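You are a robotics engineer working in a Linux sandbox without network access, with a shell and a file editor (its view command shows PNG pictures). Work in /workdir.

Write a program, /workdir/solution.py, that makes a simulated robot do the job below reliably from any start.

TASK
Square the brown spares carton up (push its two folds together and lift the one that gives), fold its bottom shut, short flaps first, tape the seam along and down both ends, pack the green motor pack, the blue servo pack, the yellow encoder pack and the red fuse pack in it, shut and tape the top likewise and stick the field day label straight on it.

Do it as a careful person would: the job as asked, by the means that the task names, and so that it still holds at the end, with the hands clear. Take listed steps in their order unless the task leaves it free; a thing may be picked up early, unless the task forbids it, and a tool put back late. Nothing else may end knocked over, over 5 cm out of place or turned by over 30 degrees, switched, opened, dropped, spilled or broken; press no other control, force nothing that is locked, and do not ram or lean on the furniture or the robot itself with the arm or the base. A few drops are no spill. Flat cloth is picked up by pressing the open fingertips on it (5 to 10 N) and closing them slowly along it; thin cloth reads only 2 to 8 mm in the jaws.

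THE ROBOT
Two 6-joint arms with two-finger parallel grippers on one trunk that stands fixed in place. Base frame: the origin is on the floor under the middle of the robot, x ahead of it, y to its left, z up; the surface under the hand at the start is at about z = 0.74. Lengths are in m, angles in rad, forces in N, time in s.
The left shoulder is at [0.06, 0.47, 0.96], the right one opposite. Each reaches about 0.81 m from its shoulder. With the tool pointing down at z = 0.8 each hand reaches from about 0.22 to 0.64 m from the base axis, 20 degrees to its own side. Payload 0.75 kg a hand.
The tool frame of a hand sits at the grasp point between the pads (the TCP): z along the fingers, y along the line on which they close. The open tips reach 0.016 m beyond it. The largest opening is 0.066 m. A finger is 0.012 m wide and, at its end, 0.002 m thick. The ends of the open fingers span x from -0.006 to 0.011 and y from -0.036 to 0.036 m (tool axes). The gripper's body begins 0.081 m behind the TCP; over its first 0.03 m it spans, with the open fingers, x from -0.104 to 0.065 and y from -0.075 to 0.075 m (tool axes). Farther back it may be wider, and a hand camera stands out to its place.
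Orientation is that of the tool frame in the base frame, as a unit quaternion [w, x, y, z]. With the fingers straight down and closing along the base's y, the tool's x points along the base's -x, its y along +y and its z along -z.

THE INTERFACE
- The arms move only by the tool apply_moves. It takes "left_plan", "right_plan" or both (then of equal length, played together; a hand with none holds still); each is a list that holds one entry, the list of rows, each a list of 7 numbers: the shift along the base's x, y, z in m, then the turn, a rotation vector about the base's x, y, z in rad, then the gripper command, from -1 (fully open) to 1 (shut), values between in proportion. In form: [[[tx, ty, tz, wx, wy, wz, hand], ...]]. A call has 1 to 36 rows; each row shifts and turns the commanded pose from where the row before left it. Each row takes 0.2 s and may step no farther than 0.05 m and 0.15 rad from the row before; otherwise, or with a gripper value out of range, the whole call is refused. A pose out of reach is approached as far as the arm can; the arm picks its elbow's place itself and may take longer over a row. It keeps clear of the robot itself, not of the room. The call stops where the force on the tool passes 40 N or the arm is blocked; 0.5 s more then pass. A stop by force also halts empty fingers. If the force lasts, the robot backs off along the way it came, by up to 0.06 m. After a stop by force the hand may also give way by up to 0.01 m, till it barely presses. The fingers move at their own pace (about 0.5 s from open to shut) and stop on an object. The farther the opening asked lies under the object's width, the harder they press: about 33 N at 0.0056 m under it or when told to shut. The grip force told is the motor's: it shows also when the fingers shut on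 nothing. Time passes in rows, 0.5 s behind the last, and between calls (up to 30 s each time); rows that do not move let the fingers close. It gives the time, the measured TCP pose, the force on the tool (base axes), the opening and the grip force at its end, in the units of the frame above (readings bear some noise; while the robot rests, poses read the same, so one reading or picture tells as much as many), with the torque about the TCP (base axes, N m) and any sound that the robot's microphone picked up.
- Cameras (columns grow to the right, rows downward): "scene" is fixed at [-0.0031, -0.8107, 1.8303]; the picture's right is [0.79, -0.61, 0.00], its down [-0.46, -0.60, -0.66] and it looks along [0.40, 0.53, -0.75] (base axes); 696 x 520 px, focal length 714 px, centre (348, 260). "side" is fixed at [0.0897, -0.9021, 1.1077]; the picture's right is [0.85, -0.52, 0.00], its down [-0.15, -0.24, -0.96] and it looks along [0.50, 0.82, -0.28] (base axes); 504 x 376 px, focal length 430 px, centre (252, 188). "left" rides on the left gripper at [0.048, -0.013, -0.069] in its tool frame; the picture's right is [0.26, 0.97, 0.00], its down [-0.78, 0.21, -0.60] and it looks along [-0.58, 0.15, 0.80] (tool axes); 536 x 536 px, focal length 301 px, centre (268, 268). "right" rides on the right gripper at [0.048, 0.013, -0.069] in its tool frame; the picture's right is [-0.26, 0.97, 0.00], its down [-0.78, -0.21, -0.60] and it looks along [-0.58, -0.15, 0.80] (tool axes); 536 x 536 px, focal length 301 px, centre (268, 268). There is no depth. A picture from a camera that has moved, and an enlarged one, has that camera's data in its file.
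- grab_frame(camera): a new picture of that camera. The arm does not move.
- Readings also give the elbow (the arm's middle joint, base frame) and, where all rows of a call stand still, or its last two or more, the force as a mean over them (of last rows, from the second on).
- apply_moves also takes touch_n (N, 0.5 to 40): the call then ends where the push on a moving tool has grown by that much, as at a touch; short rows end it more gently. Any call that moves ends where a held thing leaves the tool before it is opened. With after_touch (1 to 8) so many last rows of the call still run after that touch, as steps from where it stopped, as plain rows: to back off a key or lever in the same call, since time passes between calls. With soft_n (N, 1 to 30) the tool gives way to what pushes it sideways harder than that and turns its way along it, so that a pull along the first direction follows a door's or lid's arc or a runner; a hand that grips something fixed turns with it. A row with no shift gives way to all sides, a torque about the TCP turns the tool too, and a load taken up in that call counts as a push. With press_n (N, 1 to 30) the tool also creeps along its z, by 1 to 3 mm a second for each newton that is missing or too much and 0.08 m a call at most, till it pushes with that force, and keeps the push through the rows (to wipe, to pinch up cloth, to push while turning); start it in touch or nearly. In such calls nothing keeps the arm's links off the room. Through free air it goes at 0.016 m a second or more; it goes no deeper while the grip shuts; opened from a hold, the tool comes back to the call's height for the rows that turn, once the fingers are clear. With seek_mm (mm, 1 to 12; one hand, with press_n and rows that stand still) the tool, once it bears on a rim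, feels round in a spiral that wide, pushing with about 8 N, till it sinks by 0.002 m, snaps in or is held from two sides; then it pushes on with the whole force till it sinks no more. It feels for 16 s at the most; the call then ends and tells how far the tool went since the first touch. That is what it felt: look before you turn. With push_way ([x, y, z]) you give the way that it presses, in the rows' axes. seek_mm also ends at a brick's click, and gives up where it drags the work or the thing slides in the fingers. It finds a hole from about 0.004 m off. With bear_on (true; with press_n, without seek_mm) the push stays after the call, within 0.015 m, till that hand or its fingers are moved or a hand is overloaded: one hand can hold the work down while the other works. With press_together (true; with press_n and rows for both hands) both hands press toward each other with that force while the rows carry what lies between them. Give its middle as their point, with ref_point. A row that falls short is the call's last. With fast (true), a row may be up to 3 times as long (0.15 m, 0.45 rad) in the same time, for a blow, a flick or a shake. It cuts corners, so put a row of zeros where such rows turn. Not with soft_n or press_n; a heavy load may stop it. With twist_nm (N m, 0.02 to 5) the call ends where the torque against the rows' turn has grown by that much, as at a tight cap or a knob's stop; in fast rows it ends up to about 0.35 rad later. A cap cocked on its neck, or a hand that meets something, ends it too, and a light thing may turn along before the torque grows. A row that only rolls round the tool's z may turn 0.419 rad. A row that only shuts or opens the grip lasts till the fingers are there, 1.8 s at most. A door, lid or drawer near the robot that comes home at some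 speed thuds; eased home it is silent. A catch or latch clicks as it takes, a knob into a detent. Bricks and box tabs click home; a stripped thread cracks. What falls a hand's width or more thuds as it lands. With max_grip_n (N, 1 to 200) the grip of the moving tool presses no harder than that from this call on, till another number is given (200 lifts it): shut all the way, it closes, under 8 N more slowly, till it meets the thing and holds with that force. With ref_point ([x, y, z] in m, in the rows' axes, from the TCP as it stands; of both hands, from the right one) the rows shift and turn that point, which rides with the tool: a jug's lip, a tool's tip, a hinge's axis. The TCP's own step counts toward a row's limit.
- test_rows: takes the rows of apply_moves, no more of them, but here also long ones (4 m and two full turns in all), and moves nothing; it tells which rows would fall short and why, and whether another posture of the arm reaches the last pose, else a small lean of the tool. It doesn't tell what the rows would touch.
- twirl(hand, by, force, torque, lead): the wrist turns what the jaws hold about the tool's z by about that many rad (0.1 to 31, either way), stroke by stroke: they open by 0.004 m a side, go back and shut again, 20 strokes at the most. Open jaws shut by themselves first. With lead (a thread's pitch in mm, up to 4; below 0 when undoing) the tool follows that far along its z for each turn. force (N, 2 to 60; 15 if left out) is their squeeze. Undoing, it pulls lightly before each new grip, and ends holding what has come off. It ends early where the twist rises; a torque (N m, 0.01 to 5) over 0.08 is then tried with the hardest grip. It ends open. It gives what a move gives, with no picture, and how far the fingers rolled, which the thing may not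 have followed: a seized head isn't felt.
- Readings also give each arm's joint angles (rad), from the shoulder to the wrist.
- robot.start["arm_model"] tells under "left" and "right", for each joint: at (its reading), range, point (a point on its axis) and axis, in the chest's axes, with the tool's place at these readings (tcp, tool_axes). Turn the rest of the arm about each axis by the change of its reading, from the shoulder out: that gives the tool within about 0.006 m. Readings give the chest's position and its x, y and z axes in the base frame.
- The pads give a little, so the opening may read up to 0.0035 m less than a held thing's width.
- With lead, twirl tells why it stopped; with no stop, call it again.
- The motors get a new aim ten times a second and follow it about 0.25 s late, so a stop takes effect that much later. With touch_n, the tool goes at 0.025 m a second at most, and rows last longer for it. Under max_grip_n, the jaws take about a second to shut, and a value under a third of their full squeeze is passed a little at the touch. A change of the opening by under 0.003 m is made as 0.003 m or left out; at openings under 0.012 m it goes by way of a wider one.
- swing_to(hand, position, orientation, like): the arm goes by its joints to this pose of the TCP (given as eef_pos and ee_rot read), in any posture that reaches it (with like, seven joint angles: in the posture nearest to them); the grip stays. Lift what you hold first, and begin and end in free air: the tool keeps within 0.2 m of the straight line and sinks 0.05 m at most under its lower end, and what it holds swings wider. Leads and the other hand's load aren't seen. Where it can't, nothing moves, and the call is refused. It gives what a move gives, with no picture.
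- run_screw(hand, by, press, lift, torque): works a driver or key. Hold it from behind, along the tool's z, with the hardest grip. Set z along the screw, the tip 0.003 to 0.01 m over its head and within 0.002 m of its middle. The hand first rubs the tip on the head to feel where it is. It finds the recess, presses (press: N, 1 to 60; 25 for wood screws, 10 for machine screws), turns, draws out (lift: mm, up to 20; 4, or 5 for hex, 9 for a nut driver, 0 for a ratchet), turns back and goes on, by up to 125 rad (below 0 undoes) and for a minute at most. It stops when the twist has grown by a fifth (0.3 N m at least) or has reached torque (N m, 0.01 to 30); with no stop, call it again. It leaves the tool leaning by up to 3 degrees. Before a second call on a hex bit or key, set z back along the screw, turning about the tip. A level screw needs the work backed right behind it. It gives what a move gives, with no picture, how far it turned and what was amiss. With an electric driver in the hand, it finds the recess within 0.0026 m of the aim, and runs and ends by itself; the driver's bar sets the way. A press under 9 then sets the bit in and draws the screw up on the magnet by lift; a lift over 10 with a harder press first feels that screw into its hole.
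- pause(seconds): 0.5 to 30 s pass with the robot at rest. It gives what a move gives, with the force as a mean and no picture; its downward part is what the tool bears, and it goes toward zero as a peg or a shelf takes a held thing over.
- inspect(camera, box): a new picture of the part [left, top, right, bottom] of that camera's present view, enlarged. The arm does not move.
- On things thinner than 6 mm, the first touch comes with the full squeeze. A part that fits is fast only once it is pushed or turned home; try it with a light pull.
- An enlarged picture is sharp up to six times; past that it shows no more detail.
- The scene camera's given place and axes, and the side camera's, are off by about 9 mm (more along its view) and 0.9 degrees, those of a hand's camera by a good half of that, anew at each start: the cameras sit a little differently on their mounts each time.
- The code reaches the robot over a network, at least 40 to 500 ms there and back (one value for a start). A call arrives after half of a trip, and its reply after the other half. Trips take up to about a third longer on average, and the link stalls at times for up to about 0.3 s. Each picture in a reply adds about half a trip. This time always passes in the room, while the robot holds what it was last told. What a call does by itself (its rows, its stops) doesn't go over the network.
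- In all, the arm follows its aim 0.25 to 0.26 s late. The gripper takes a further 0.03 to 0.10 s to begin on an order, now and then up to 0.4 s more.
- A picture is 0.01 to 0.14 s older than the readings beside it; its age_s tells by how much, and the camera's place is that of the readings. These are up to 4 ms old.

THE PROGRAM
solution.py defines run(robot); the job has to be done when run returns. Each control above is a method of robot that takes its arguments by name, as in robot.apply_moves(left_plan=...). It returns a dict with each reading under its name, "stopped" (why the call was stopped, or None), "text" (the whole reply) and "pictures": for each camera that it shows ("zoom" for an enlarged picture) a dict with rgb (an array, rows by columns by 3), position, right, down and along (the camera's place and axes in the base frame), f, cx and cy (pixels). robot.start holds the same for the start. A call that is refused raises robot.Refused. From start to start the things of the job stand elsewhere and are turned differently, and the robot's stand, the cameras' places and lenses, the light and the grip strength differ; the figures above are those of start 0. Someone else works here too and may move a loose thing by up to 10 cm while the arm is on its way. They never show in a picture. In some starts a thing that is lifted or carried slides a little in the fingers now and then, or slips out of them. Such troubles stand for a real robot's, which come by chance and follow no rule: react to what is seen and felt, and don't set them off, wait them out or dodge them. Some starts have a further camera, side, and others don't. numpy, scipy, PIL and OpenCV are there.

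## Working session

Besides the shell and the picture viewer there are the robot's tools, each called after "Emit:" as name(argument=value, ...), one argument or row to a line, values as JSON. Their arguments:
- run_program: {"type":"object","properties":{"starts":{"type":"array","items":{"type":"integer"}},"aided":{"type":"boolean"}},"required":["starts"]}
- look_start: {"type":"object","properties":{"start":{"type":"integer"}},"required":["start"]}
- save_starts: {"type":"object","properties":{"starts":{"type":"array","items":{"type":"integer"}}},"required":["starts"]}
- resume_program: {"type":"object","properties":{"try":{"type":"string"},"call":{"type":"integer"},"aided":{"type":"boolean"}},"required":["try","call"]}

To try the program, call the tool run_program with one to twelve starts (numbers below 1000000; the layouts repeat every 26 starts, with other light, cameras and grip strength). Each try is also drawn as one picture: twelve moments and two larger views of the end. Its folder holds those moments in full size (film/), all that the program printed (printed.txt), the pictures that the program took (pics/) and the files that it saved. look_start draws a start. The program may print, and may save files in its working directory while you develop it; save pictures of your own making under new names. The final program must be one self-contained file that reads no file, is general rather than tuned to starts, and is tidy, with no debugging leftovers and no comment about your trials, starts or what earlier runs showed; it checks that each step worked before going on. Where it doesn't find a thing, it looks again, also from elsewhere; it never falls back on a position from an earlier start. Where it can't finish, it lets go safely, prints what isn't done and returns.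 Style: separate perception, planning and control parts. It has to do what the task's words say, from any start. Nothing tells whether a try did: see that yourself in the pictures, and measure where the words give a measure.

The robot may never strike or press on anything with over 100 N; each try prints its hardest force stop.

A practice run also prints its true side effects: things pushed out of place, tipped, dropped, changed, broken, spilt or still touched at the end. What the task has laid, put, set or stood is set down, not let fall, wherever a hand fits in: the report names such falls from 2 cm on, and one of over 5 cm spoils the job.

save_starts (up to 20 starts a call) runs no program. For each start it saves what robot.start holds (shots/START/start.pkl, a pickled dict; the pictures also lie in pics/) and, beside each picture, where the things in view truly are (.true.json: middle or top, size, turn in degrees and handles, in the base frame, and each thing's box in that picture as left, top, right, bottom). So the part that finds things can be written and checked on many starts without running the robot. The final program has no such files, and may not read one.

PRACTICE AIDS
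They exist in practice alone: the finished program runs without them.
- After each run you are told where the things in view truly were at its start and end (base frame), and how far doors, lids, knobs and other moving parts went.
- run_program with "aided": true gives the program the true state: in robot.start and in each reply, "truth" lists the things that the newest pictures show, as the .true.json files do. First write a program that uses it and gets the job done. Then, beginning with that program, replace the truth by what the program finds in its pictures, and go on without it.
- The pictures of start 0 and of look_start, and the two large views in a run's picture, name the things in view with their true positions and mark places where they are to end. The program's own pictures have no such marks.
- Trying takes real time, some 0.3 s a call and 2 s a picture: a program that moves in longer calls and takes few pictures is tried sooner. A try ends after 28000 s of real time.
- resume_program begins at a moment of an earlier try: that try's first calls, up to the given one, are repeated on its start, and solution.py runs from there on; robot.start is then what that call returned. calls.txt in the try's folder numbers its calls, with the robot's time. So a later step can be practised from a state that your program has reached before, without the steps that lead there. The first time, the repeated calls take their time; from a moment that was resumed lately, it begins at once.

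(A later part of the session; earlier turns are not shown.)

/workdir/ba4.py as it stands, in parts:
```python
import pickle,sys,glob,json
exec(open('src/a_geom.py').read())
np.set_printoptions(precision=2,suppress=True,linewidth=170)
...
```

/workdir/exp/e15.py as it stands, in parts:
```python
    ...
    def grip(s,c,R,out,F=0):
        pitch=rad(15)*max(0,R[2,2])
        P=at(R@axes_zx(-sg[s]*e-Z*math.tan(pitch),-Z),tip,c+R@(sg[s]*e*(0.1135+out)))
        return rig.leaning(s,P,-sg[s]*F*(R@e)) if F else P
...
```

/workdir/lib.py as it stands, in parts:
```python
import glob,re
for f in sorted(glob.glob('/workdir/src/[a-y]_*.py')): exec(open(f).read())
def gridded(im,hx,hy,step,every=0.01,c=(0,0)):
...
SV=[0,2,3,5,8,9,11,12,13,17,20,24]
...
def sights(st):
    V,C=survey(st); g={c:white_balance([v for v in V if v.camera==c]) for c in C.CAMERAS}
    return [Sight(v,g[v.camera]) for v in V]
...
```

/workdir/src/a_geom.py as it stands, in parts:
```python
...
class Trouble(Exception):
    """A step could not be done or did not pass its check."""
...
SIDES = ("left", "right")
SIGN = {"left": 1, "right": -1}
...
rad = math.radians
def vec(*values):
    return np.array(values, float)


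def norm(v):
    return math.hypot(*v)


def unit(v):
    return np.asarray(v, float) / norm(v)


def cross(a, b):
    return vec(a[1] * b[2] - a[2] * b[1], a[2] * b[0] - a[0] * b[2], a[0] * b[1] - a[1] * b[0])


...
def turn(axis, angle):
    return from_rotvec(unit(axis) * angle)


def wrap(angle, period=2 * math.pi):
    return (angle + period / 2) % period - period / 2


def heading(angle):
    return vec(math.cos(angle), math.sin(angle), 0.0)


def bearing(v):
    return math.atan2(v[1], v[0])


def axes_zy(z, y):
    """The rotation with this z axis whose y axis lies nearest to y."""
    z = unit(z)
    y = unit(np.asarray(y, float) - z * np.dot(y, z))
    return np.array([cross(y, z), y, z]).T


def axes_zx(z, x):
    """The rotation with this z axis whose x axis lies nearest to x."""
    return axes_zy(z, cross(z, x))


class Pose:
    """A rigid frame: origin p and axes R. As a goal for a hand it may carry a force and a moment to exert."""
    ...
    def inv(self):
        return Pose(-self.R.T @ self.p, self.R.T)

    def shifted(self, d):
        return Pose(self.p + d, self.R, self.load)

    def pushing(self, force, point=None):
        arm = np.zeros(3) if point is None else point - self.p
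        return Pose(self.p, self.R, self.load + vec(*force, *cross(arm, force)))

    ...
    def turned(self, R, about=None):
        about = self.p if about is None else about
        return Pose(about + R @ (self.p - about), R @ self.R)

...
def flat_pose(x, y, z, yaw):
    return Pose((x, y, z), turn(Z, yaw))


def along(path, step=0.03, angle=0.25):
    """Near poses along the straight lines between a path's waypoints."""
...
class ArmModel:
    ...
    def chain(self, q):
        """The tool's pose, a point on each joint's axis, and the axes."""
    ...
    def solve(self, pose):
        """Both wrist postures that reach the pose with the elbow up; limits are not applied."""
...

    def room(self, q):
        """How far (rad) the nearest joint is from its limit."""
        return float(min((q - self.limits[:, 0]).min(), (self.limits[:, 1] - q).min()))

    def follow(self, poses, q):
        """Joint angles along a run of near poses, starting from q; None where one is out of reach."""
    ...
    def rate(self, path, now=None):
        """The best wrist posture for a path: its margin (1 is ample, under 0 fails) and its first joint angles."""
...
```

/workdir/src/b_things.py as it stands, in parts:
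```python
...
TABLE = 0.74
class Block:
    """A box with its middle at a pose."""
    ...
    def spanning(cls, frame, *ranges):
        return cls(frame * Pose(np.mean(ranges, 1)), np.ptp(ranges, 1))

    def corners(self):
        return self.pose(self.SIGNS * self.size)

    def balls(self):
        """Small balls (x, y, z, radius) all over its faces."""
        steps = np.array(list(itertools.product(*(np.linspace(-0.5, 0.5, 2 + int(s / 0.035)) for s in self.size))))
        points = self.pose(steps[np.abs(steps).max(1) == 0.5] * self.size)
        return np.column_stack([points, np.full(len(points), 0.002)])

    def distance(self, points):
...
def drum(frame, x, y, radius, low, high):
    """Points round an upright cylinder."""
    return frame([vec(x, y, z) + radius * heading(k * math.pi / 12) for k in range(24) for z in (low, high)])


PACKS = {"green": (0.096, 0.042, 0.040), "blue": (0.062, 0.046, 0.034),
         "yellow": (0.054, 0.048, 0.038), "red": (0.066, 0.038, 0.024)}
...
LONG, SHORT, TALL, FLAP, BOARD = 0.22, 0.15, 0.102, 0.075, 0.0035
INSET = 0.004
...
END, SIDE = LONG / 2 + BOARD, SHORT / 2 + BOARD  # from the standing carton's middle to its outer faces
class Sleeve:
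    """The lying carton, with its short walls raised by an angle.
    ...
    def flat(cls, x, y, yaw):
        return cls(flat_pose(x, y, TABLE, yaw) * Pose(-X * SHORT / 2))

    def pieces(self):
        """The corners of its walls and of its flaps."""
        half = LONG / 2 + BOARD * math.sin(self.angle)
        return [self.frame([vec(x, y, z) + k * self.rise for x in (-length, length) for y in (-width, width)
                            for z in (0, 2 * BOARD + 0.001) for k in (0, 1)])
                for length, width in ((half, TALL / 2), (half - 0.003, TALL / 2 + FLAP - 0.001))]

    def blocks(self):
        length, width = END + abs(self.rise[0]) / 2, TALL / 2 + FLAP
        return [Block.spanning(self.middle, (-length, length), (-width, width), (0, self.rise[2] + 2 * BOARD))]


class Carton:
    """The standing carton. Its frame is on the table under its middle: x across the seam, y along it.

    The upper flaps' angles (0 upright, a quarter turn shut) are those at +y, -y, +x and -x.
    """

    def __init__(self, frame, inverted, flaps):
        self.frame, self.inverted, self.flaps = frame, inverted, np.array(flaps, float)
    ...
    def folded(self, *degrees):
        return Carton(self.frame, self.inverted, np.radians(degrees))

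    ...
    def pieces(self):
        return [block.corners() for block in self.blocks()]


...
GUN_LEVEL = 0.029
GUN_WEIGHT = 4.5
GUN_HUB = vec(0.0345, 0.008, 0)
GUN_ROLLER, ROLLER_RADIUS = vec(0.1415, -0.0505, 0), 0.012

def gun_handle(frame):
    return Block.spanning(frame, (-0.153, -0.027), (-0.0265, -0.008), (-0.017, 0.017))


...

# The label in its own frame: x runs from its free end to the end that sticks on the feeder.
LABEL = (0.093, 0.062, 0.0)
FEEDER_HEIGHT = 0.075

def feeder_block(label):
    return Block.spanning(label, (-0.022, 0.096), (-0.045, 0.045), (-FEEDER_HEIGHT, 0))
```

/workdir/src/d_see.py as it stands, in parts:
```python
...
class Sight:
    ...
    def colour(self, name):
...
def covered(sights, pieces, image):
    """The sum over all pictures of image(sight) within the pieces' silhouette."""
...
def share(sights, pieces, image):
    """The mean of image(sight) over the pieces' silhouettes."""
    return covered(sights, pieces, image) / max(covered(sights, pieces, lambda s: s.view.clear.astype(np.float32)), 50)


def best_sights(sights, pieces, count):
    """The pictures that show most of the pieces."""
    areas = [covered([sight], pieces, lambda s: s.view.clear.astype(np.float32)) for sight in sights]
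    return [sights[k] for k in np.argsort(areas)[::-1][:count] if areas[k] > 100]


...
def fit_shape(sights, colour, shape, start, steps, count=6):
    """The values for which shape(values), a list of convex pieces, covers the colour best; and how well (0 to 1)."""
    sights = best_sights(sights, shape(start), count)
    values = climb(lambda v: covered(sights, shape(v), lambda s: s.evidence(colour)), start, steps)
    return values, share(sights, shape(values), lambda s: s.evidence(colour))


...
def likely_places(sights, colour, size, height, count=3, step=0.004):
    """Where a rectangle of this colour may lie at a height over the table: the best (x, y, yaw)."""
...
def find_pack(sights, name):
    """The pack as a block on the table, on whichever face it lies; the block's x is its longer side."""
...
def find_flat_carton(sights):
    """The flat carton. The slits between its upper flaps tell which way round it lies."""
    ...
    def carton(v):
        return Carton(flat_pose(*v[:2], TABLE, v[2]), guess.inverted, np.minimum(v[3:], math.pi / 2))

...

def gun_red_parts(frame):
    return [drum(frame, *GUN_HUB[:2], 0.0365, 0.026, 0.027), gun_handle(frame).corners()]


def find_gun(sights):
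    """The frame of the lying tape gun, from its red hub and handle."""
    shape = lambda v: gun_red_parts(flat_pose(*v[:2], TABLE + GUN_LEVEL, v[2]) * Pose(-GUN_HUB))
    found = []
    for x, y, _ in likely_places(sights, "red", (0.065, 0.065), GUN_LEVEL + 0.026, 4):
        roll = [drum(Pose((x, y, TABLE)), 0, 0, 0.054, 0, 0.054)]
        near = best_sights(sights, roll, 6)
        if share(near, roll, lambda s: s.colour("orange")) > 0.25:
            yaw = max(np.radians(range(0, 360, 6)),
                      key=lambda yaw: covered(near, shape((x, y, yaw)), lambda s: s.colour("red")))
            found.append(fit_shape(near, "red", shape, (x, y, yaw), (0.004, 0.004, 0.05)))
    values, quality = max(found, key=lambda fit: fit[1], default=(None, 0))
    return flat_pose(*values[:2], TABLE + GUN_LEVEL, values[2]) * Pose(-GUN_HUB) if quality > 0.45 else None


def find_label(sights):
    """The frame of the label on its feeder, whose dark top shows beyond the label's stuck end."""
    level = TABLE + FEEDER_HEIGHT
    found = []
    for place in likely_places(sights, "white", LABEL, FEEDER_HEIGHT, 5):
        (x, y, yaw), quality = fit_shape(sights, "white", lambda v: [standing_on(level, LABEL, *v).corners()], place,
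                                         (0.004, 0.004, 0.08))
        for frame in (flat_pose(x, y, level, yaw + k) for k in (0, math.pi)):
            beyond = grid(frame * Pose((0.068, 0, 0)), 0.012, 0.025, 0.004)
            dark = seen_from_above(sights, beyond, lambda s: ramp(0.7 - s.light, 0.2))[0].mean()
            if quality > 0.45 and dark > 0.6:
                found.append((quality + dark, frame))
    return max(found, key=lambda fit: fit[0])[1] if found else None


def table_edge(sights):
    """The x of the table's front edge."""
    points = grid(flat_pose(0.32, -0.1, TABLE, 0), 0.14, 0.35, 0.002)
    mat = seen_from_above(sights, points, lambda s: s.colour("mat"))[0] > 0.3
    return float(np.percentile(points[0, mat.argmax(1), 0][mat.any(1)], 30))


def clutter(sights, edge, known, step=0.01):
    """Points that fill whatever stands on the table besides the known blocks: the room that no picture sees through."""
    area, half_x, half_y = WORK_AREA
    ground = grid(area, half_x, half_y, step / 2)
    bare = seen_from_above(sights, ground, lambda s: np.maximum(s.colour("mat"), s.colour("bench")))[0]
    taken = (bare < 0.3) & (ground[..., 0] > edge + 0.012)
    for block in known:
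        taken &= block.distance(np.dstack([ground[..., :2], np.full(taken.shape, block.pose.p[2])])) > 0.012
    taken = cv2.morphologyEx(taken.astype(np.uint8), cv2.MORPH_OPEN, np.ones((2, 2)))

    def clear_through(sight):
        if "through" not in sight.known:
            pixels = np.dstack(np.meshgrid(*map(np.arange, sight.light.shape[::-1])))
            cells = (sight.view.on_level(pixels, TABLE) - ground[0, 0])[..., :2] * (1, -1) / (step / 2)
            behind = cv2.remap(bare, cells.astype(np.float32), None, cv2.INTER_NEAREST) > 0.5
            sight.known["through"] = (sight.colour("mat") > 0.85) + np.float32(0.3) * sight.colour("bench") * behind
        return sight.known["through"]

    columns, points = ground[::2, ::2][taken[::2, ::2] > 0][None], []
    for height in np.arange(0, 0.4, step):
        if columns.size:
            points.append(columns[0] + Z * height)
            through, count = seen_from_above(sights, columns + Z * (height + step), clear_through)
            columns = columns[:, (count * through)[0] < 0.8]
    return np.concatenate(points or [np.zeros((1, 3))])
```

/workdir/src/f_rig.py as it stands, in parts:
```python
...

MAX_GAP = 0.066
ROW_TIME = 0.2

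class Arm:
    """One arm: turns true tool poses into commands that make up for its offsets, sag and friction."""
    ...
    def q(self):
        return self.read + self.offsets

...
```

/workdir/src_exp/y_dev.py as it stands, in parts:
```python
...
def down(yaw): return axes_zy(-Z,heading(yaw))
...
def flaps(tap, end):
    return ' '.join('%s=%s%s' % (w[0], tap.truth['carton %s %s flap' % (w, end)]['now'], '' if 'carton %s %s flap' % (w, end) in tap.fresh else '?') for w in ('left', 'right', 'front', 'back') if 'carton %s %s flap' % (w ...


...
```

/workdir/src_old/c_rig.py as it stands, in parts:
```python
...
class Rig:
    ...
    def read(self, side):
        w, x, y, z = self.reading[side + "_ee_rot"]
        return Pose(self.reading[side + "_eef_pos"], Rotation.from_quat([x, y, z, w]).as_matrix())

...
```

```bash
cd /workdir; cat > src/e_moves.py <<'EOF'


# ======================================================================
# Planning: the paths on which the hands work on the things. Angles given as plain numbers are in degrees.
# ======================================================================

MAX_GAP = 0.066
TIP = vec(0.0025, 0, 0.016)  # the point between the fingertips, in the tool frame
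CAMERA, CAMERA_AIM = vec(0.048, 0, -0.069), 31  # where a hand's camera sits, and how far off the tool's z it sees best


def tip_at(R, point):
    return Pose(point - R @ TIP, R)


def lean(toward, tilt):
    """The tool's axes when it leans back from upright toward a direction; the jaws close across that direction."""
    way, c, s = heading(bearing(toward)), math.cos(rad(tilt)), math.sin(rad(tilt))
    return axes_zx(-s * way - c * Z, c * way - s * Z)


def watching(target, toward, distance, slant):
    """The pose from which a hand's camera looks at a target, standing off toward a direction."""
    eye = target - distance * lean(toward, slant)[:, 2]
    R = lean(toward, slant - CAMERA_AIM)
    return Pose(eye - R @ CAMERA, R)


def dragging(start, goal, spot, shoulder, force=14):
    """Fingertips pressed on a spot of the flat carton take it from one place to another."""
    frames = [start.middle.toward(goal.middle, k) for k in np.linspace(0, 1, 5)]
    toward = frames[2].inv()(shoulder) - spot
    poses = [frame * tip_at(lean(toward, 10), spot + Z * 0.009) for frame in frames]
    pulls = [0.4 * force * unit(b.p - a.p + 1e-6) for a, b in zip(poses, poses[1:])]
    return ([poses[0].shifted(Z * 0.09), poses[0].shifted(Z * 0.012), poses[0].pushing(-Z * force)]
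            + [pose.pushing(pull - Z * force) for pose, pull in zip(poses[1:], pulls)]
            + [poses[-1].shifted(Z * 0.012), poses[-1].shifted(Z * 0.09)])


def at_fold(frame, side, x, z, tilt=40, inward=0.0, down=0.0):
    """Shut fingers that point at one of the lying carton's two outer folds."""
    way = SIGN[side] * frame.R[:, 0]
    R = axes_zy(way * math.tan(rad(tilt)) - Z, -frame.R[:, 0])
    return tip_at(R, frame((x, 0, z))).pushing(inward * way - down * Z)


def at_rising_fold(frame, angle, inward=0.0, down=0.0, inside=0.0, above=0.0):
    x, z = vec(LONG / 2 - inside, 0.005 + above) + SHORT * heading(rad(angle))[:2]
    return at_fold(frame, "right", x, z, 40 - 0.3 * min(angle, 60), inward, down)


FOLD_PUSH = ((2, 14), (8, 14), (15, 10), (30, 6), (50, 4), (70, 3), (90, 3))  # angle and force as the fold rises
OVERBEND = 138


def squaring(frame):
    """The outline of both hands' moves in squaring the carton up."""
    return {"left": [at_fold(frame, "left", x, z) for x, z in ((-0.135, 0.1), (-0.13, 0.004), (-0.11, 0.004))],
            "right": [at_fold(frame, "right", 0.28, 0.1), at_fold(frame, "right", 0.28, 0.004)]
            + [at_rising_fold(frame, angle) for angle in (2, 30, 60, 90, 115, OVERBEND)]}


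def fork(side, axis, roll, out=0.0, force=0.0):
    """Parted fingertips on one end of the carton; the y axis of the frame runs from hand to hand."""
    way = SIGN[side] * axis.R[:, 1]
    R = turn(axis.R[:, 1], rad(roll)) @ lean(way, 90 - 10 * math.cos(rad(roll)))
    return tip_at(R, axis.p + way * (END + out)).pushing(-force * way)


def carrying(side, start, goal, first, roll, force=8):
    """One hand's part in moving the carton between both hands, rolling it over on the way or else sliding it."""
    ends = [Pose((*end.p[:2], TABLE + 0.16), end.R) if roll else end for end in (start, goal)]
    return ([fork(side, start, first, 0.04).shifted(Z * 0.17), fork(side, start, first, 0.025),
             fork(side, start, first, 0.003), fork(side, start, first, 0, force)]
            + [fork(side, ends[0].toward(ends[1], k), first + k * roll, 0, force) for k in np.linspace(0, 1, 9)]
            + [fork(side, goal.shifted(-Z * 0.002), first + roll, 0, force), fork(side, goal, first + roll, 0.025),
               fork(side, goal, first + roll, 0.04).shifted(Z * 0.17)])


def on_flap(carton, way, angle, radius, off, shift=0.0):
    """A point by the flap that hinges toward a direction: so far from the hinge and off its outer face; and its normal."""
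    short = abs(way @ carton.frame.R[:, 1]) > 0.5
    hinge = carton.frame((0, shift, carton.hinge - INSET * short)) + way * ((END if short else SIDE) - BOARD / 2)
    c, s = math.cos(rad(angle)), math.sin(rad(angle))
    normal = c * way + s * Z
    return hinge + radius * (c * Z - s * way) + off * normal, normal


def folding_short(carton, side):
    """Bends a short flap far into the carton, so that it stays down."""
    way = SIGN[side] * carton.frame.R[:, 1]
    R, first = lean(way, 33 if side == "left" else 28), min(math.degrees(carton.flaps[SIDES.index(side)]), 0) - 20

    def pose(angle, force=0.0):
        point, normal = on_flap(carton, way, angle, np.interp(angle, (0, 40), (0.056, 0.036)), 0.005)
        return tip_at(R, point).pushing(-force * normal)

    return ([pose(first).shifted(Z * 0.08), pose(first)],
            [pose(angle, np.interp(angle, (0, 53), (0, 8))) for angle in np.linspace(0, 153, 10)],
            [pose(100), pose(55), pose(55).shifted(Z * 0.09)])


def folding_long(carton, side):
    """Folds a long flap down: the left hand the far one, the right hand the near one."""
    way = SIGN[side] * carton.frame.R[:, 0]
    R = lean(SIGN[side] * carton.frame.R[:, 1], 55 if side == "left" else 35)
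    first = min(math.degrees(carton.flaps[2 + SIDES.index(side)]), 0) - 15

    def pose(angle, force=0.0):
        edge, _ = on_flap(carton, way, angle, FLAP, 0, 0.05 - SIGN[side] * 0.012)
        c, s = math.cos(rad(max(angle, 0))), math.sin(rad(max(angle, 0)))
        return tip_at(R, edge + (0.017 * s + 0.01 * c) * way + (0.006 * s - 0.017 * c) * Z).pushing(
            -force * (c * way + s * Z))

    start = pose(first).shifted(way * 0.01)
    return ([start.shifted(Z * 0.07), start],
            [pose(angle, np.interp(angle, (-50, 30), (0, 6))) for angle in np.linspace(first, 90, 10)],
            [pose(70), pose(30), pose(30).shifted(Z * 0.06)])


def spreading(carton, side):
    """Bends a long flap outward, so that a hand fits into the carton."""
    way = SIGN[side] * carton.frame.R[:, 0]
    R = lean(SIGN[side] * carton.frame.R[:, 1], 45 if side == "left" else 25)

    def pose(angle, force=0.0):
        point, normal = on_flap(carton, way, -angle, 0.056, -0.004, 0.07)
        return tip_at(R, point).pushing(force * normal)

    start = pose(-max(math.degrees(carton.flaps[2 + SIDES.index(side)]), 0)).shifted(-way * 0.015)
    return ([start.shifted(Z * 0.07), start],
            [pose(angle, np.interp(angle, (0, 53), (0, 6))) for angle in np.linspace(0, 108, 8)],
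            [pose(70), pose(40), pose(40).shifted(Z * 0.08)])


def holding_flaps(carton):
    """The open left fingers press both long flaps flat."""
    pose = carton.frame * tip_at(lean(heading(rad(75)), 55), vec(0, 0.04, carton.top + 0.004))
    return [pose.shifted(Z * 0.12), pose.shifted(Z * 0.05), pose.pushing(-Z * 15)]


def holding_aside(carton):
    """The shut left fingers keep the far flap down, beside the tape's way."""
    pose = carton.frame * tip_at(lean(heading(rad(52)), 62), vec(0.058, 0.05, carton.top + 0.003))
    return [pose.shifted(Z * 0.035), pose.shifted(Z * 0.003), pose.pushing(-Z * 14)]


GUN_GRIP = Pose((-0.037, -0.018, -0.008), lean(-X, 31))  # the right hand's pose in the gun's frame

# The roller's way over the carton: its place along the seam and over the top, the gun's slope, and the forces with
# which it presses along the seam and down. The hand rests between these runs.
NEAR, FAR = -END - ROLLER_RADIUS, END + ROLLER_RADIUS
TAPE_RUNS = (
    ((NEAR - 0.03, 0.04, 60, 0, 0), (NEAR - 0.015, -0.055, 60, 0, 0)),
    ((NEAR, -0.055, 60, 0, 0), (NEAR, -0.055, 60, 5, 0), (NEAR, -0.015, 60, 5, 0), (NEAR, 0, 60, 2, -2),
     (NEAR + 0.004, 0.02, 60, 0, -2), (0.015 - END, 0.02, 60, 1, 0), (0.018 - END, ROLLER_RADIUS, 60, 0, 8),
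     (-0.05, ROLLER_RADIUS, 60, 0, 8)),
    ((0.04, ROLLER_RADIUS, 45, 0, 8), (0.098, ROLLER_RADIUS, 30, 0, 8), (0.108, ROLLER_RADIUS, 25, 0, 4),
     (END + 0.003, 0.011, 25, 0, 1), (FAR + 0.008, 0.004, 25, 0, 0), (FAR + 0.008, -0.008, 25, 0, 0)),
    ((FAR, -0.008, 25, -4, 0), (FAR, -0.05, 25, -4, 0), (FAR, -0.056, 55, -3, 0), (FAR + 0.01, -0.065, 55, 0, 0),
     (FAR + 0.025, -0.05, 55, 0, 0)),
    ((FAR + 0.028, 0.03, 55, 0, 0), (0.05, 0.07, 60, 0, 0), (-0.15, 0.06, 60, 0, 0)))


def with_gun(frame, grip):
    """The hand's pose that bears the gun at a frame."""
    return (frame * grip).pushing(Z * GUN_WEIGHT, frame((0.025, 0.005, 0)))


def taping(carton, grip):
    """The right hand's paths for the runs of a taping."""
    seam = carton.frame.R[:, 1]

    def pose(place, height, slope, forward, down):
        roller, (c, s, _) = carton.frame((0, place, carton.top + height)), heading(rad(slope))
        R = axes_zx(-carton.frame.R[:, 0], -c * seam - s * Z)
        return with_gun(Pose(roller - R @ GUN_ROLLER, R), grip).pushing(forward * seam - down * Z, roller)

    return [[pose(*point) for point in run] for run in TAPE_RUNS]


def pack_grip(size, tilt=8, sideways=0):
    """The hand's pose in a pack's frame: the jaws close along its y, and the hand leans toward its x."""
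    return tip_at(turn(X, rad(sideways)) @ lean(X, tilt), Z * (size[2] / 2 - 0.016))


def descent(pose, height=0.09):
    """The way down to a pose along the tool's own axis."""
    return [pose.shifted(-pose.R[:, 2] * height), pose.shifted(-pose.R[:, 2] * 0.03), pose]


def label_grip(pitch, flip, skew=0):
    """The hand's pose in the label's frame as it pinches the free end."""
    R = turn(Z, rad(skew)) @ axes_zx(vec(1, 0, -math.tan(rad(pitch))), flip * Y)
    return tip_at(R, vec(0.018 - LABEL[0] / 2, 0, -0.003))


def peeling(label, grip):
    """To the label's free end, and away with it."""
    pose, back = label * grip, -unit(label.R @ grip.R[:, 2] * (1, 1, 0))
    return ([pose.shifted(0.05 * back + 0.1 * Z), pose.shifted(0.04 * back), pose],
            [pose.shifted(label.R @ vec(-x, 0, z)) for x, z in ((0.03, 0.015), (0.08, 0.06), (0.08, 0.14))])


def laying(place, flip, skew):
    """Lowers the hanging label so that its far end lands first; then the fingers draw off its free end."""
    R = label_grip(35, flip, skew).R

    def pose(height, back=0.0):
        return place * tip_at(R, vec(LABEL[0] / 2 - math.sqrt(0.075 ** 2 - min(height, 0.05) ** 2) - back, 0, height))

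    return ([pose(0.1), pose(0.055), pose(0.03), pose(0.004)], [pose(0.006, 0.02), pose(0.015, 0.05), pose(0.08, 0.09)])


def dabbing(place, x, tilt):
    """Parted fingertips press the label on, leaning toward its far end."""
    pose = place * tip_at(lean(X, tilt), X * x)
    return [pose.shifted(Z * 0.015), pose.pushing(-Z * 8), pose.shifted(Z * 0.015)]
EOF
python3 - <<'EOF'
import os
os.chdir('/workdir')
s=open('src/f_rig.py').read().replace("MAX_GAP = 0.066\n","");open('src/f_rig.py','w').write(s)
exec(open('src/a_geom.py').read());exec(open('src/b_things.py').read());exec(open('src/e_moves.py').read())
b=rad(31); print(axes_zx(vec(math.sin(b), 0, -math.cos(b)), -vec(math.cos(b), 0, math.sin(b))).round(2)); print(GUN_GRIP.R.round(2))
a=rad(60); t=Y; u = -math.cos(a) * t - math.sin(a) * Z; v = -math.sin(a) * t + math.cos(a) * Z; print(np.column_stack([u,v,np.cross(u,v)]).round(2)); print(axes_zx(-X,u).round(2))
EOF
```

```text
[[-0.86 -0.    0.52]
 [ 0.    1.    0.  ]
 [-0.52  0.   -0.86]]
[[-0.86 -0.    0.52]
 [-0.    1.    0.  ]
 [-0.52  0.   -0.86]]
[[-0.    0.   -1.  ]
 [-0.5  -0.87  0.  ]
 [-0.87  0.5   0.  ]]
[[ 0.    0.   -1.  ]
 [-0.5  -0.87 -0.  ]
 [-0.87  0.5  -0.  ]]
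```

```bash
cd /workdir; python3 - <<'EOF'
s=open('src/b_things.py').read()
old=s[s.index('def gun_handle('):s.index('# The label in its own frame')]
new='''class Gun:
    def __init__(self, frame):
        self.frame = frame
        self.handle = Block.spanning(frame, (-0.153, -0.027), (-0.0265, -0.008), (-0.017, 0.017))

    def blocks(self):
        return [self.handle, Block.spanning(self.frame, (-0.03, 0.088), (-0.046, 0.062), (-0.029, 0.029)),
                Block.spanning(self.frame, (0.08, 0.154), (-0.063, -0.02), (-0.029, 0.029))]

    def red_parts(self):
        return [drum(self.frame, *GUN_HUB[:2], 0.0365, 0.026, 0.027), self.handle.corners()]


'''
s=s.replace(old,new)
old=s[s.index('def feeder_block('):]
new='''class Feeder:
    def __init__(self, frame):
        self.frame = frame  # that of the label which it offers

    def blocks(self):
        return [Block.spanning(self.frame, (-0.022, 0.096), (-0.045, 0.045), (-FEEDER_HEIGHT, 0)),
                Block(self.frame, LABEL)]
'''
s=s.replace(old,new)
s=s.replace('''    def balls(self):
        """Small balls (x, y, z, radius) all over its faces."""
        steps = np.array(list(itertools.product(*(np.linspace(-0.5, 0.5, 2 + int(s / 0.035)) for s in self.size))))
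        points = self.pose(steps[np.abs(steps).max(1) == 0.5] * self.size)
        return np.column_stack([points, np.full(len(points), 0.002)])
''','''    def blocks(self):
        return [self]

    def surface(self):
        """Points all over its faces."""
        steps = np.stack(np.meshgrid(*(np.linspace(-0.5, 0.5, 2 + int(s / 0.035)) for s in self.size)), -1)
        return self.pose(steps[np.abs(steps).max(-1) == 0.5] * self.size)

    def spun(self, quarters):
        """The same box, with its frame turned about z."""
        return Block(self.pose * flat_pose(0, 0, 0, quarters * math.pi / 2), self.size[[quarters % 2, 1 - quarters % 2, 2]])
''')
open('src/b_things.py','w').write(s)
s=open('src/d_see.py').read()
old=s[s.index('def gun_red_parts('):s.index('def find_label(')]
new='''def find_gun(sights):
    """The lying tape gun, from its red hub and handle."""
    def gun(v):
        return Gun(flat_pose(*v[:2], TABLE + GUN_LEVEL, v[2]) * Pose(-GUN_HUB))

    found = []
    for x, y, _ in likely_places(sights, "red", (0.065, 0.065), GUN_LEVEL + 0.026, 4):
        roll = [drum(Pose((x, y, TABLE)), 0, 0, 0.054, 0, 0.054)]
        near = best_sights(sights, roll, 6)
        if share(near, roll, lambda s: s.colour("orange")) > 0.25:
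            yaw = max(np.radians(range(0, 360, 6)),
                      key=lambda yaw: covered(near, gun((x, y, yaw)).red_parts(), lambda s: s.colour("red")))
            found.append(fit_shape(near, "red", lambda v: gun(v).red_parts(), (x, y, yaw), (0.004, 0.004, 0.05)))
    values, quality = max(found, key=lambda fit: fit[1], default=(None, 0))
    return gun(values) if quality > 0.45 else None


'''
s=s.replace(old,new)
s=s.replace('''def find_label(sights):
    """The frame of the label on its feeder, whose dark top shows beyond the label's stuck end."""''','''def find_feeder(sights):
    """The feeder with its label; its dark top shows beyond the label's stuck end."""''').replace("found.append((quality + dark, frame))","found.append((quality + dark, Feeder(frame)))")
s=s.replace('''    taken = (bare < 0.3) & (ground[..., 0] > edge + 0.012)
    for block in known:
        taken &= block.distance(np.dstack([ground[..., :2], np.full(taken.shape, block.pose.p[2])])) > 0.012
''','''    taken = (bare < 0.3) & (ground[..., 0] > edge + 0.012)
    for block in known:
        level = np.dstack([ground[..., :2], np.full(taken.shape, block.pose.p[2])])
        taken &= block.distance(level) > 0.012 + 0.3 * block.size[2]
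''')
open('src/d_see.py','w').write(s)
EOF
mv src/f_rig.py src/g_rig.py
cat > src/f_plan.py <<'EOF'


# ======================================================================
# Planning: room, reach and places. A margin of 1 is ample; under 0 a move can't be made.
# ======================================================================

SAFE_LEVEL = TABLE + 0.32
STAND = Block.spanning(Pose(), (-0.3, 0.17), (-0.7, 0.7), (0, 0.83))

# Balls (x, y, z, radius) that cover a shut finger and the rest of a hand, in the tool frame.
FINGER_BALLS = np.array([(0.002, 0.001, 0.012, 0.004), (0, 0.005, -0.005, 0.008), (0, 0.01, -0.028, 0.015),
                         (0, 0.014, -0.055, 0.022)])
HAND_BALLS = np.array([(0, -0.055, -0.095, 0.022), (0, 0, -0.095, 0.03), (0, 0.055, -0.095, 0.022), (0, 0, -0.14, 0.04),
                       (0, 0, -0.2, 0.04), (0.05, 0, -0.08, 0.026), (-0.08, 0, -0.125, 0.03)])


def outline(*things):
    """Tiny balls all over things."""
    points = np.concatenate([block.surface() for thing in things for block in thing.blocks()])
    return np.column_stack([points, np.full(len(points), 0.001)])


def swept(balls, poses):
    return np.concatenate([np.column_stack([pose(balls[:, :3]), balls[:, 3]]) for pose in poses])


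def apart(balls, others):
    distances = np.linalg.norm(balls[:, None, :3] - others[None, :, :3], axis=2)
    return float((distances - balls[:, 3:] - others[:, 3]).min())


def choose(options, margins, purpose):
    """Of (cost, option) pairs, the option whose least margin is best for its cost."""
    best, choice = -math.inf, None
    for cost, option in sorted(options, key=lambda pair: pair[0]):
        least = 1.0
        if least - cost <= best:
            break
        for margin in margins(option):
            least = min(least, margin)
            if least <= max(0.0, best + cost):
                break
        else:
            best, choice = least - cost, option
    if choice is None:
        raise Trouble("there is no room or no reach to " + purpose)
    return choice


def places(xs, ys, yaws):
    """Frames on the table, on a grid given by (first, last, step) three times; the turn is in degrees."""
    ranges = [np.arange(first, last + step / 2, step) for first, last, step in (xs, ys, yaws)]
    return [flat_pose(x, y, TABLE, rad(yaw)) for x, y, yaw in itertools.product(*ranges)]


def effort(a, b):
    """The cost of moving a thing between two frames."""
    return norm((b.p - a.p)[:2]) + 0.2 * abs(wrap(b.yaw - a.yaw))


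class World:
    """What is known to stand where."""

    def __init__(self, edge, things, clutter_points):
        self.edge, self.things, self.clutter = edge, things, cKDTree(clutter_points)

    def clearance(self, balls, without=()):
        points = balls[:, :3]
        distance = self.clutter.query(points, distance_upper_bound=0.12)[0] - 0.004
        blocks = [block for name, thing in self.things.items() if name not in without for block in thing.blocks()]
        for block in blocks + [STAND]:
            distance = np.minimum(distance, block.distance(points))
        return float((distance - balls[:, 3]).min())

    def room(self, balls, without=()):
        over_table = 1.0 if "table" in without else (balls[:, 2] - balls[:, 3] - TABLE).min() / 0.005
        return min(over_table, (self.clearance(balls, without) - 0.003) / 0.022)


class Planner:
    def __init__(self, models, world):
        self.models, self.world = models, world

    def balls(self, side, poses, gap, held=None):
        """Balls that cover a hand, what it holds (balls in the tool frame) and its forearm, at all these poses."""
        model, finger = self.models[side], FINGER_BALLS + (0, gap / 2, 0, 0)
        hand = np.concatenate([finger, finger * (1, -1, 1, 1), HAND_BALLS] + ([] if held is None else [held]))
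        wrists = np.array([pose.p - model.hand * pose.R[:, 2] for pose in poses])
        elbows = model.elbows(wrists)
        forearm = np.concatenate([wrists + k * (elbows - wrists) for k in (0.2, 0.4, 0.6, 0.8, 1.0)])
        return np.concatenate([swept(hand, poses), np.column_stack([forearm, np.full(len(forearm), 0.035)])])

    def margins(self, paths, gap, without=(), held=None):
        for side, path in paths.items():
            yield self.models[side].rate(path)[0]
        for side, path in paths.items():
            yield self.world.room(self.balls(side, along(path), gap, held), without)

    def route(self, side, here, goal, gap, held, others):
        """Joint angles to pass through on a clear way to a goal; others are the balls of the other arm."""
        model = self.models[side]

        def raised(q):
            pose = model.chain(q)[0]
            for back in (0.02, 0.06, 0.1):
                shift = max(SAFE_LEVEL - pose.p[2], 0) * Z + back * unit((model.shoulder - pose.p) * (1, 1, 0))
                track = model.follow(along([pose, pose.shifted(shift)]), q)
                if track is not None and model.room(track) > 0.05 and (track[:, 4] * q[4]).min() > 0:
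                    return track[-1]
            return q

        def clearance(track):
            balls = self.balls(side, [model.chain(q)[0] for q in track], gap, held)
            return min(self.world.clearance(balls), apart(balls, others) - 0.01, (balls[:, 2] - balls[:, 3]).min() - TABLE)

        def legs(stops):
            for a, b in zip([here] + stops, stops):
                wide = 0.05 if a[4] * b[4] < 0 else 0.0
                yield (clearance(np.linspace(a, b, 3 + int(np.abs(b - a).max() / 0.08))) - wide) / needed

        needed = max(0.004, min(0.03, 0.9 * clearance([here]), 0.9 * clearance([goal])))
        up, over, home = raised(here), raised(goal), model.solve(self.home(side))[0]
        return choose([(0.02 * len(stops), stops + [goal])
                       for stops in ([], [up], [over], [up, over], [up, home], [home, over], [up, home, over])],
                      legs, "move the %s hand" % side)

    def home(self, side):
        return Pose((0.33, SIGN[side] * 0.36, SAFE_LEVEL), lean(vec(-1, SIGN[side] * 0.4, 0), 10))

    def watch(self, side, target, distance=0.38):
        """A pose from which a hand's camera sees a target well."""
        toward = bearing(self.models[side].shoulder - target)
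        options = [(0.01 * abs(slant - 35) + 0.004 * abs(aside) + 2 * more,
                    watching(target, heading(toward + rad(aside)), distance + more, slant))
                   for slant in (15, 25, 35, 45, 55) for aside in (-30, 0, 30) for more in (0, 0.06, 0.15)]
        return choose(options, lambda pose: self.margins({side: [pose]}, MAX_GAP + 0.03), "look with the %s hand" % side)

    # ---- the flat carton

    def drag(self, start, goal):
        """Paths that take the flat carton to a goal: by the right hand alone where it needn't turn."""
        middles = along([start.middle, goal.middle])

        def paths(side, spots):
            for spot in spots:
                path = dragging(start, goal, vec(*spot, 0), self.models[side].shoulder)
                inside = (min(pose.p[0] for pose in path) - self.world.edge - 0.025) / 0.02
                least = min(inside, self.models[side].rate(path)[0])
                if least > 0 and (least := min(least, *self.margins({side: path}, 0.03, ("carton", *PACKS)))) > 0:
                    yield vec(*spot), least, path

        if abs(wrap(middles[-1].yaw - middles[0].yaw)) < rad(3):
            options = [(norm(spot), (least, {"right": path}))
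                       for spot, least, path in paths("right", itertools.product((-0.06, 0, 0.06), repeat=2))]
        else:
            spots = list(itertools.product((-0.16, -0.08, 0, 0.08, 0.16), (-0.1, 0, 0.1)))
            options = [(3 * (0.4 - norm(a - b)), (min(left_least, right_least), {"left": left, "right": right}))
                       for (a, left_least, left), (b, right_least, right)
                       in itertools.product(paths("left", spots), paths("right", spots))
                       if norm(a - b) > 0.24 and min(l.p[1] - r.p[1] for l, r in zip(left, right)) > 0.08]
        return choose(options, lambda option: option[:1], "drag the carton")[1]

    def sliding_room(self, start, goal):
        balls = swept(outline(Sleeve.flat(0, 0, 0)) - (0, 0, TABLE, 0), along([start.middle, goal.middle], 0.02, 0.1))
        return self.world.room(balls, ("carton", "table", *PACKS))

    def squaring_margins(self, frame):
        yield (frame.p[0] - self.world.edge - 0.075) / 0.03
        yield from self.margins(squaring(frame), 0, ("carton", "table", *PACKS))
        leaning = Sleeve(frame * Pose(-0.02 * X), rad(135))
        yield self.world.room(outline(Sleeve(frame), leaning), ("carton", "table", *PACKS))

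    def way_to_squaring(self, flat):
        """The places through which the flat carton is dragged to where it can be squared up."""
        options = [(1.5 * effort(flat.middle, place), Sleeve.flat(*place.p[:2], place.yaw))
                   for place in places((0.34, 0.5, 0.02), (-0.32, -0.14, 0.02), (-100, -60, 5))]
        goal = choose([(-0.2, flat)] + options, lambda option: self.squaring_margins(option.frame), "square the carton")
        angle = wrap(goal.frame.yaw - flat.frame.yaw)
        if abs(angle) < rad(3):
            return [goal]

        def stops(spot):
            turns = np.linspace(0, angle, 2 + int(abs(angle) / rad(40)))
            return [Sleeve.flat(*spot, flat.frame.yaw + turned) for turned in turns] + [goal]

        def margins(way):
            yield (way[0].middle.p[0] - self.world.edge - 0.07) / 0.03
            allowed = max(0.1, min(1.0, self.sliding_room(flat, flat), self.sliding_room(goal, goal)))
            for a, b in zip([flat] + way, way):
                yield (self.sliding_room(a, b) + 0.1) / allowed
            for a, b in zip([flat] + way, way):
                yield float(self.can(self.drag, a, b))

        spots = [flat.middle.p[:2], goal.middle.p[:2]] + [place.p[:2] for place in
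                                                          places((0.32, 0.48, 0.02), (-0.3, -0.12, 0.02), (0, 0, 1))]
        return choose([(2 * (norm(spot - flat.middle.p[:2]) + norm(spot - goal.middle.p[:2])), stops(spot))
                       for spot in spots], margins, "turn the flat carton")

    @staticmethod
    def can(plan, *arguments):
        try:
            plan(*arguments)
        except Trouble:
            return False
        return True

    # ---- the carton between both hands

    def carry(self, start, goal, rolls, without=()):
        """Both hands' paths between two axes of the carton, with one of these rolls."""
        def best(roll):
            chosen = {side: choose([(0.1 * (first % 180 != 0), carrying(side, start, goal, first, roll))
                                    for first in (-20, 0, 20, 160, 180, 200)],
                                   lambda path: self.margins({side: path}, 0.045, ("carton", *without)), "carry the carton")
                      for side in SIDES}
            return min(self.margins(chosen, 0.045, ("carton", *without))), chosen

        options = [(0.0, best(roll)) for roll in rolls if self.can(best, roll)]
        return choose(options, lambda option: option[:1], "carry the carton")

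    def work_moves(self, carton):
        """All that the hands do at the standing carton: paths, the jaws' gap and what is held."""
        gun = swept(outline(Gun(Pose())), [GUN_GRIP.inv()])
        yield {"left": holding_flaps(carton) + holding_aside(carton)}, MAX_GAP, None
        yield {"right": sum(taping(carton, GUN_GRIP), [])}, 0.02, gun
        spread = carton.folded(0, 0, -60, -60)
        for move, state in [(folding_long, carton), (folding_short, carton)] + [(folding_long, spread),
                                                                               (spreading, carton)] * (not carton.inverted):
            yield {side: sum(move(state, side), []) for side in SIDES}, 0.02, None
        if not carton.inverted:
            for name, size in PACKS.items():
                yield {"right": descent(stowed(carton, name, PACKS)[0] * pack_grip(size), 0.2)}, MAX_GAP, None

    def work_margins(self, frame, ends=(True, False)):
        without = ("carton", "gun", *PACKS)
        yield (Carton(frame, False, (0, 0, 0, 0)).pieces()[0][:, 0].min() - self.world.edge + 0.02) / 0.03
        cartons = [Carton(frame, inverted, (0, 0, 0, 0)) for inverted in ends]
        for carton in cartons:
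            for paths, _, _ in self.work_moves(carton):
                yield min(self.models[side].rate(path)[0] for side, path in paths.items())
        yield self.world.room(outline(Carton(frame, False, np.radians((0, 0, -108, -108)))), ("carton", "table", *PACKS))
        for carton in cartons:
            for paths, gap, held in self.work_moves(carton):
                yield from self.margins(paths, gap, without, held)

    def work_place(self):
        usual = flat_pose(0.42, -0.18, TABLE, rad(30))
        return choose([(effort(usual, place), place) for place in places((0.34, 0.48, 0.01), (-0.24, -0.12, 0.02),
                                                                        (10, 40, 5))],
                      self.work_margins, "work on the carton")
EOF
python3 - <<'EOF'
import os
os.chdir('/workdir')
s=open('src/a_geom.py').read()
s=s.replace('''    def room(self, q):''','''    def elbows(self, wrists):
        """Where the elbow is for each of these places of the wrist."""
        reach = np.linalg.norm(wrists - self.shoulder, axis=1, keepdims=True)
        way = (wrists - self.shoulder) / reach
        up = (Z - way * way[:, 2:]) / np.sqrt(1 - way[:, 2:] ** 2)
        ahead = (self.upper ** 2 + reach ** 2 - self.fore ** 2) / (2 * reach)
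        return self.shoulder + ahead * way + np.sqrt(np.maximum(self.upper ** 2 - ahead ** 2, 0)) * up

    def room(self, q):''')
open('src/a_geom.py','w').write(s)
s=open('src/e_moves.py').read()
s=s.replace('''def descent(pose''','''# Where the packs go, in the middle of the carton where the short flaps pass them: across the seam, and on what.
LAYOUT = {"green": (0.029, None), "blue": (-0.031, None), "yellow": (-0.033, "blue"), "red": (0.036, "green")}


def stowed(carton, name, sizes):
    """A pack's frame as the hand lets go of it in the carton, and as it then lies.

    On the floor a pack lies along the seam and goes in tilted, for the hand to clear the wall; on top it lies across.
    """
    across, below = LAYOUT[name]
    size, level = sizes[name], 2 * BOARD + (sizes[below][2] if below else 0)
    lying = carton.frame * flat_pose(across, 0, level + size[2] / 2, rad(180 if below else -90))
    tilt = 0.0 if below else math.copysign(rad(10), across)
    return lying.turned(turn(carton.frame.R[:, 1], -tilt)).shifted(Z * abs(tilt) * size[1] / 2), lying


def descent(pose''')
open('src/e_moves.py','w').write(s)
EOF
cat > t10.py <<'EOF'
exec(open('lib.py').read())
import time,sys
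for st in ([int(a) for a in sys.argv[1:]] or SV):
    S=sights(st); t=time.time()
    T={n:find_pack(S,n) for n in PACKS}; T['carton']=find_flat_carton(S); T['feeder']=find_feeder(S); T['gun']=find_gun(S); edge=table_edge(S)
    P=clutter(S,edge,[b for x in T.values() for b in x.blocks()])
    pickle.dump((edge,T,P),open('cal/w%d.pkl'%st,'wb')); print(st,'%.0f'%(time.time()-t),end='; ',flush=True)
EOF
(python3 t10.py 0 2 3 5 8 9 & python3 t10.py 11 12 13 17 20 24; wait)
cat > t15.py <<'EOF'
exec(open('lib.py').read())
import time,sys
def planner(st):
    s=start(st); return Planner({h:Arm(h,s).model for h in SIDES},World(*pickle.load(open('cal/w%d.pkl'%st,'rb'))))
fp=lambda F:'(%.2f %.2f %d)'%(*F.p[:2],round(math.degrees(F.yaw)))
if __name__=='__main__':
  for st in ([int(a) for a in sys.argv[1:]] or SV):
    P=planner(st); t=time.time(); o='%d e%.2f '%(st,P.world.edge)
    try:
        W=P.work_place(); m=list(P.work_margins(W)); o+='W%s %.2f@%d %.0fs '%(fp(W),min(m),np.argmin(m),time.time()-t); t=time.time()
        f=P.world.things['carton']; way=P.way_to_squaring(f); m=list(P.squaring_margins(way[-1].frame)); o+=fp(f.middle)+'>'+''.join(fp(w.middle) for w in way)+' %.2f@%d %.0fs'%(min(m),np.argmin(m),time.time()-t)
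    except Trouble as e: o+=str(e)
    print(o,flush=True)
EOF
python3 t15.py
```

```text
0 4; 11 5; 2 4; 12 4; 3 4; 13 4; 5 4; 17 4; 8 4; 20 3; 9 4; 24 4; Traceback (most recent call last):
  File "/workdir/t15.py", line 10, in <module>
    W=P.work_place(); m=list(P.work_margins(W)); o+='W%s %.2f@%d %.0fs '%(fp(W),min(m),np.argmin(m),time.time()-t); t=time.time()
  File "<string>", line 248, in work_place
  File "<string>", line 39, in choose
  File "<string>", line 239, in work_margins
  File "<string>", line 224, in work_moves
  File "<string>", line 138, in holding_flaps
  File "<string>", line 180, in lean
  File "<string>", line 58, in heading
TypeError: only length-1 arrays can be converted to Python scalars
```

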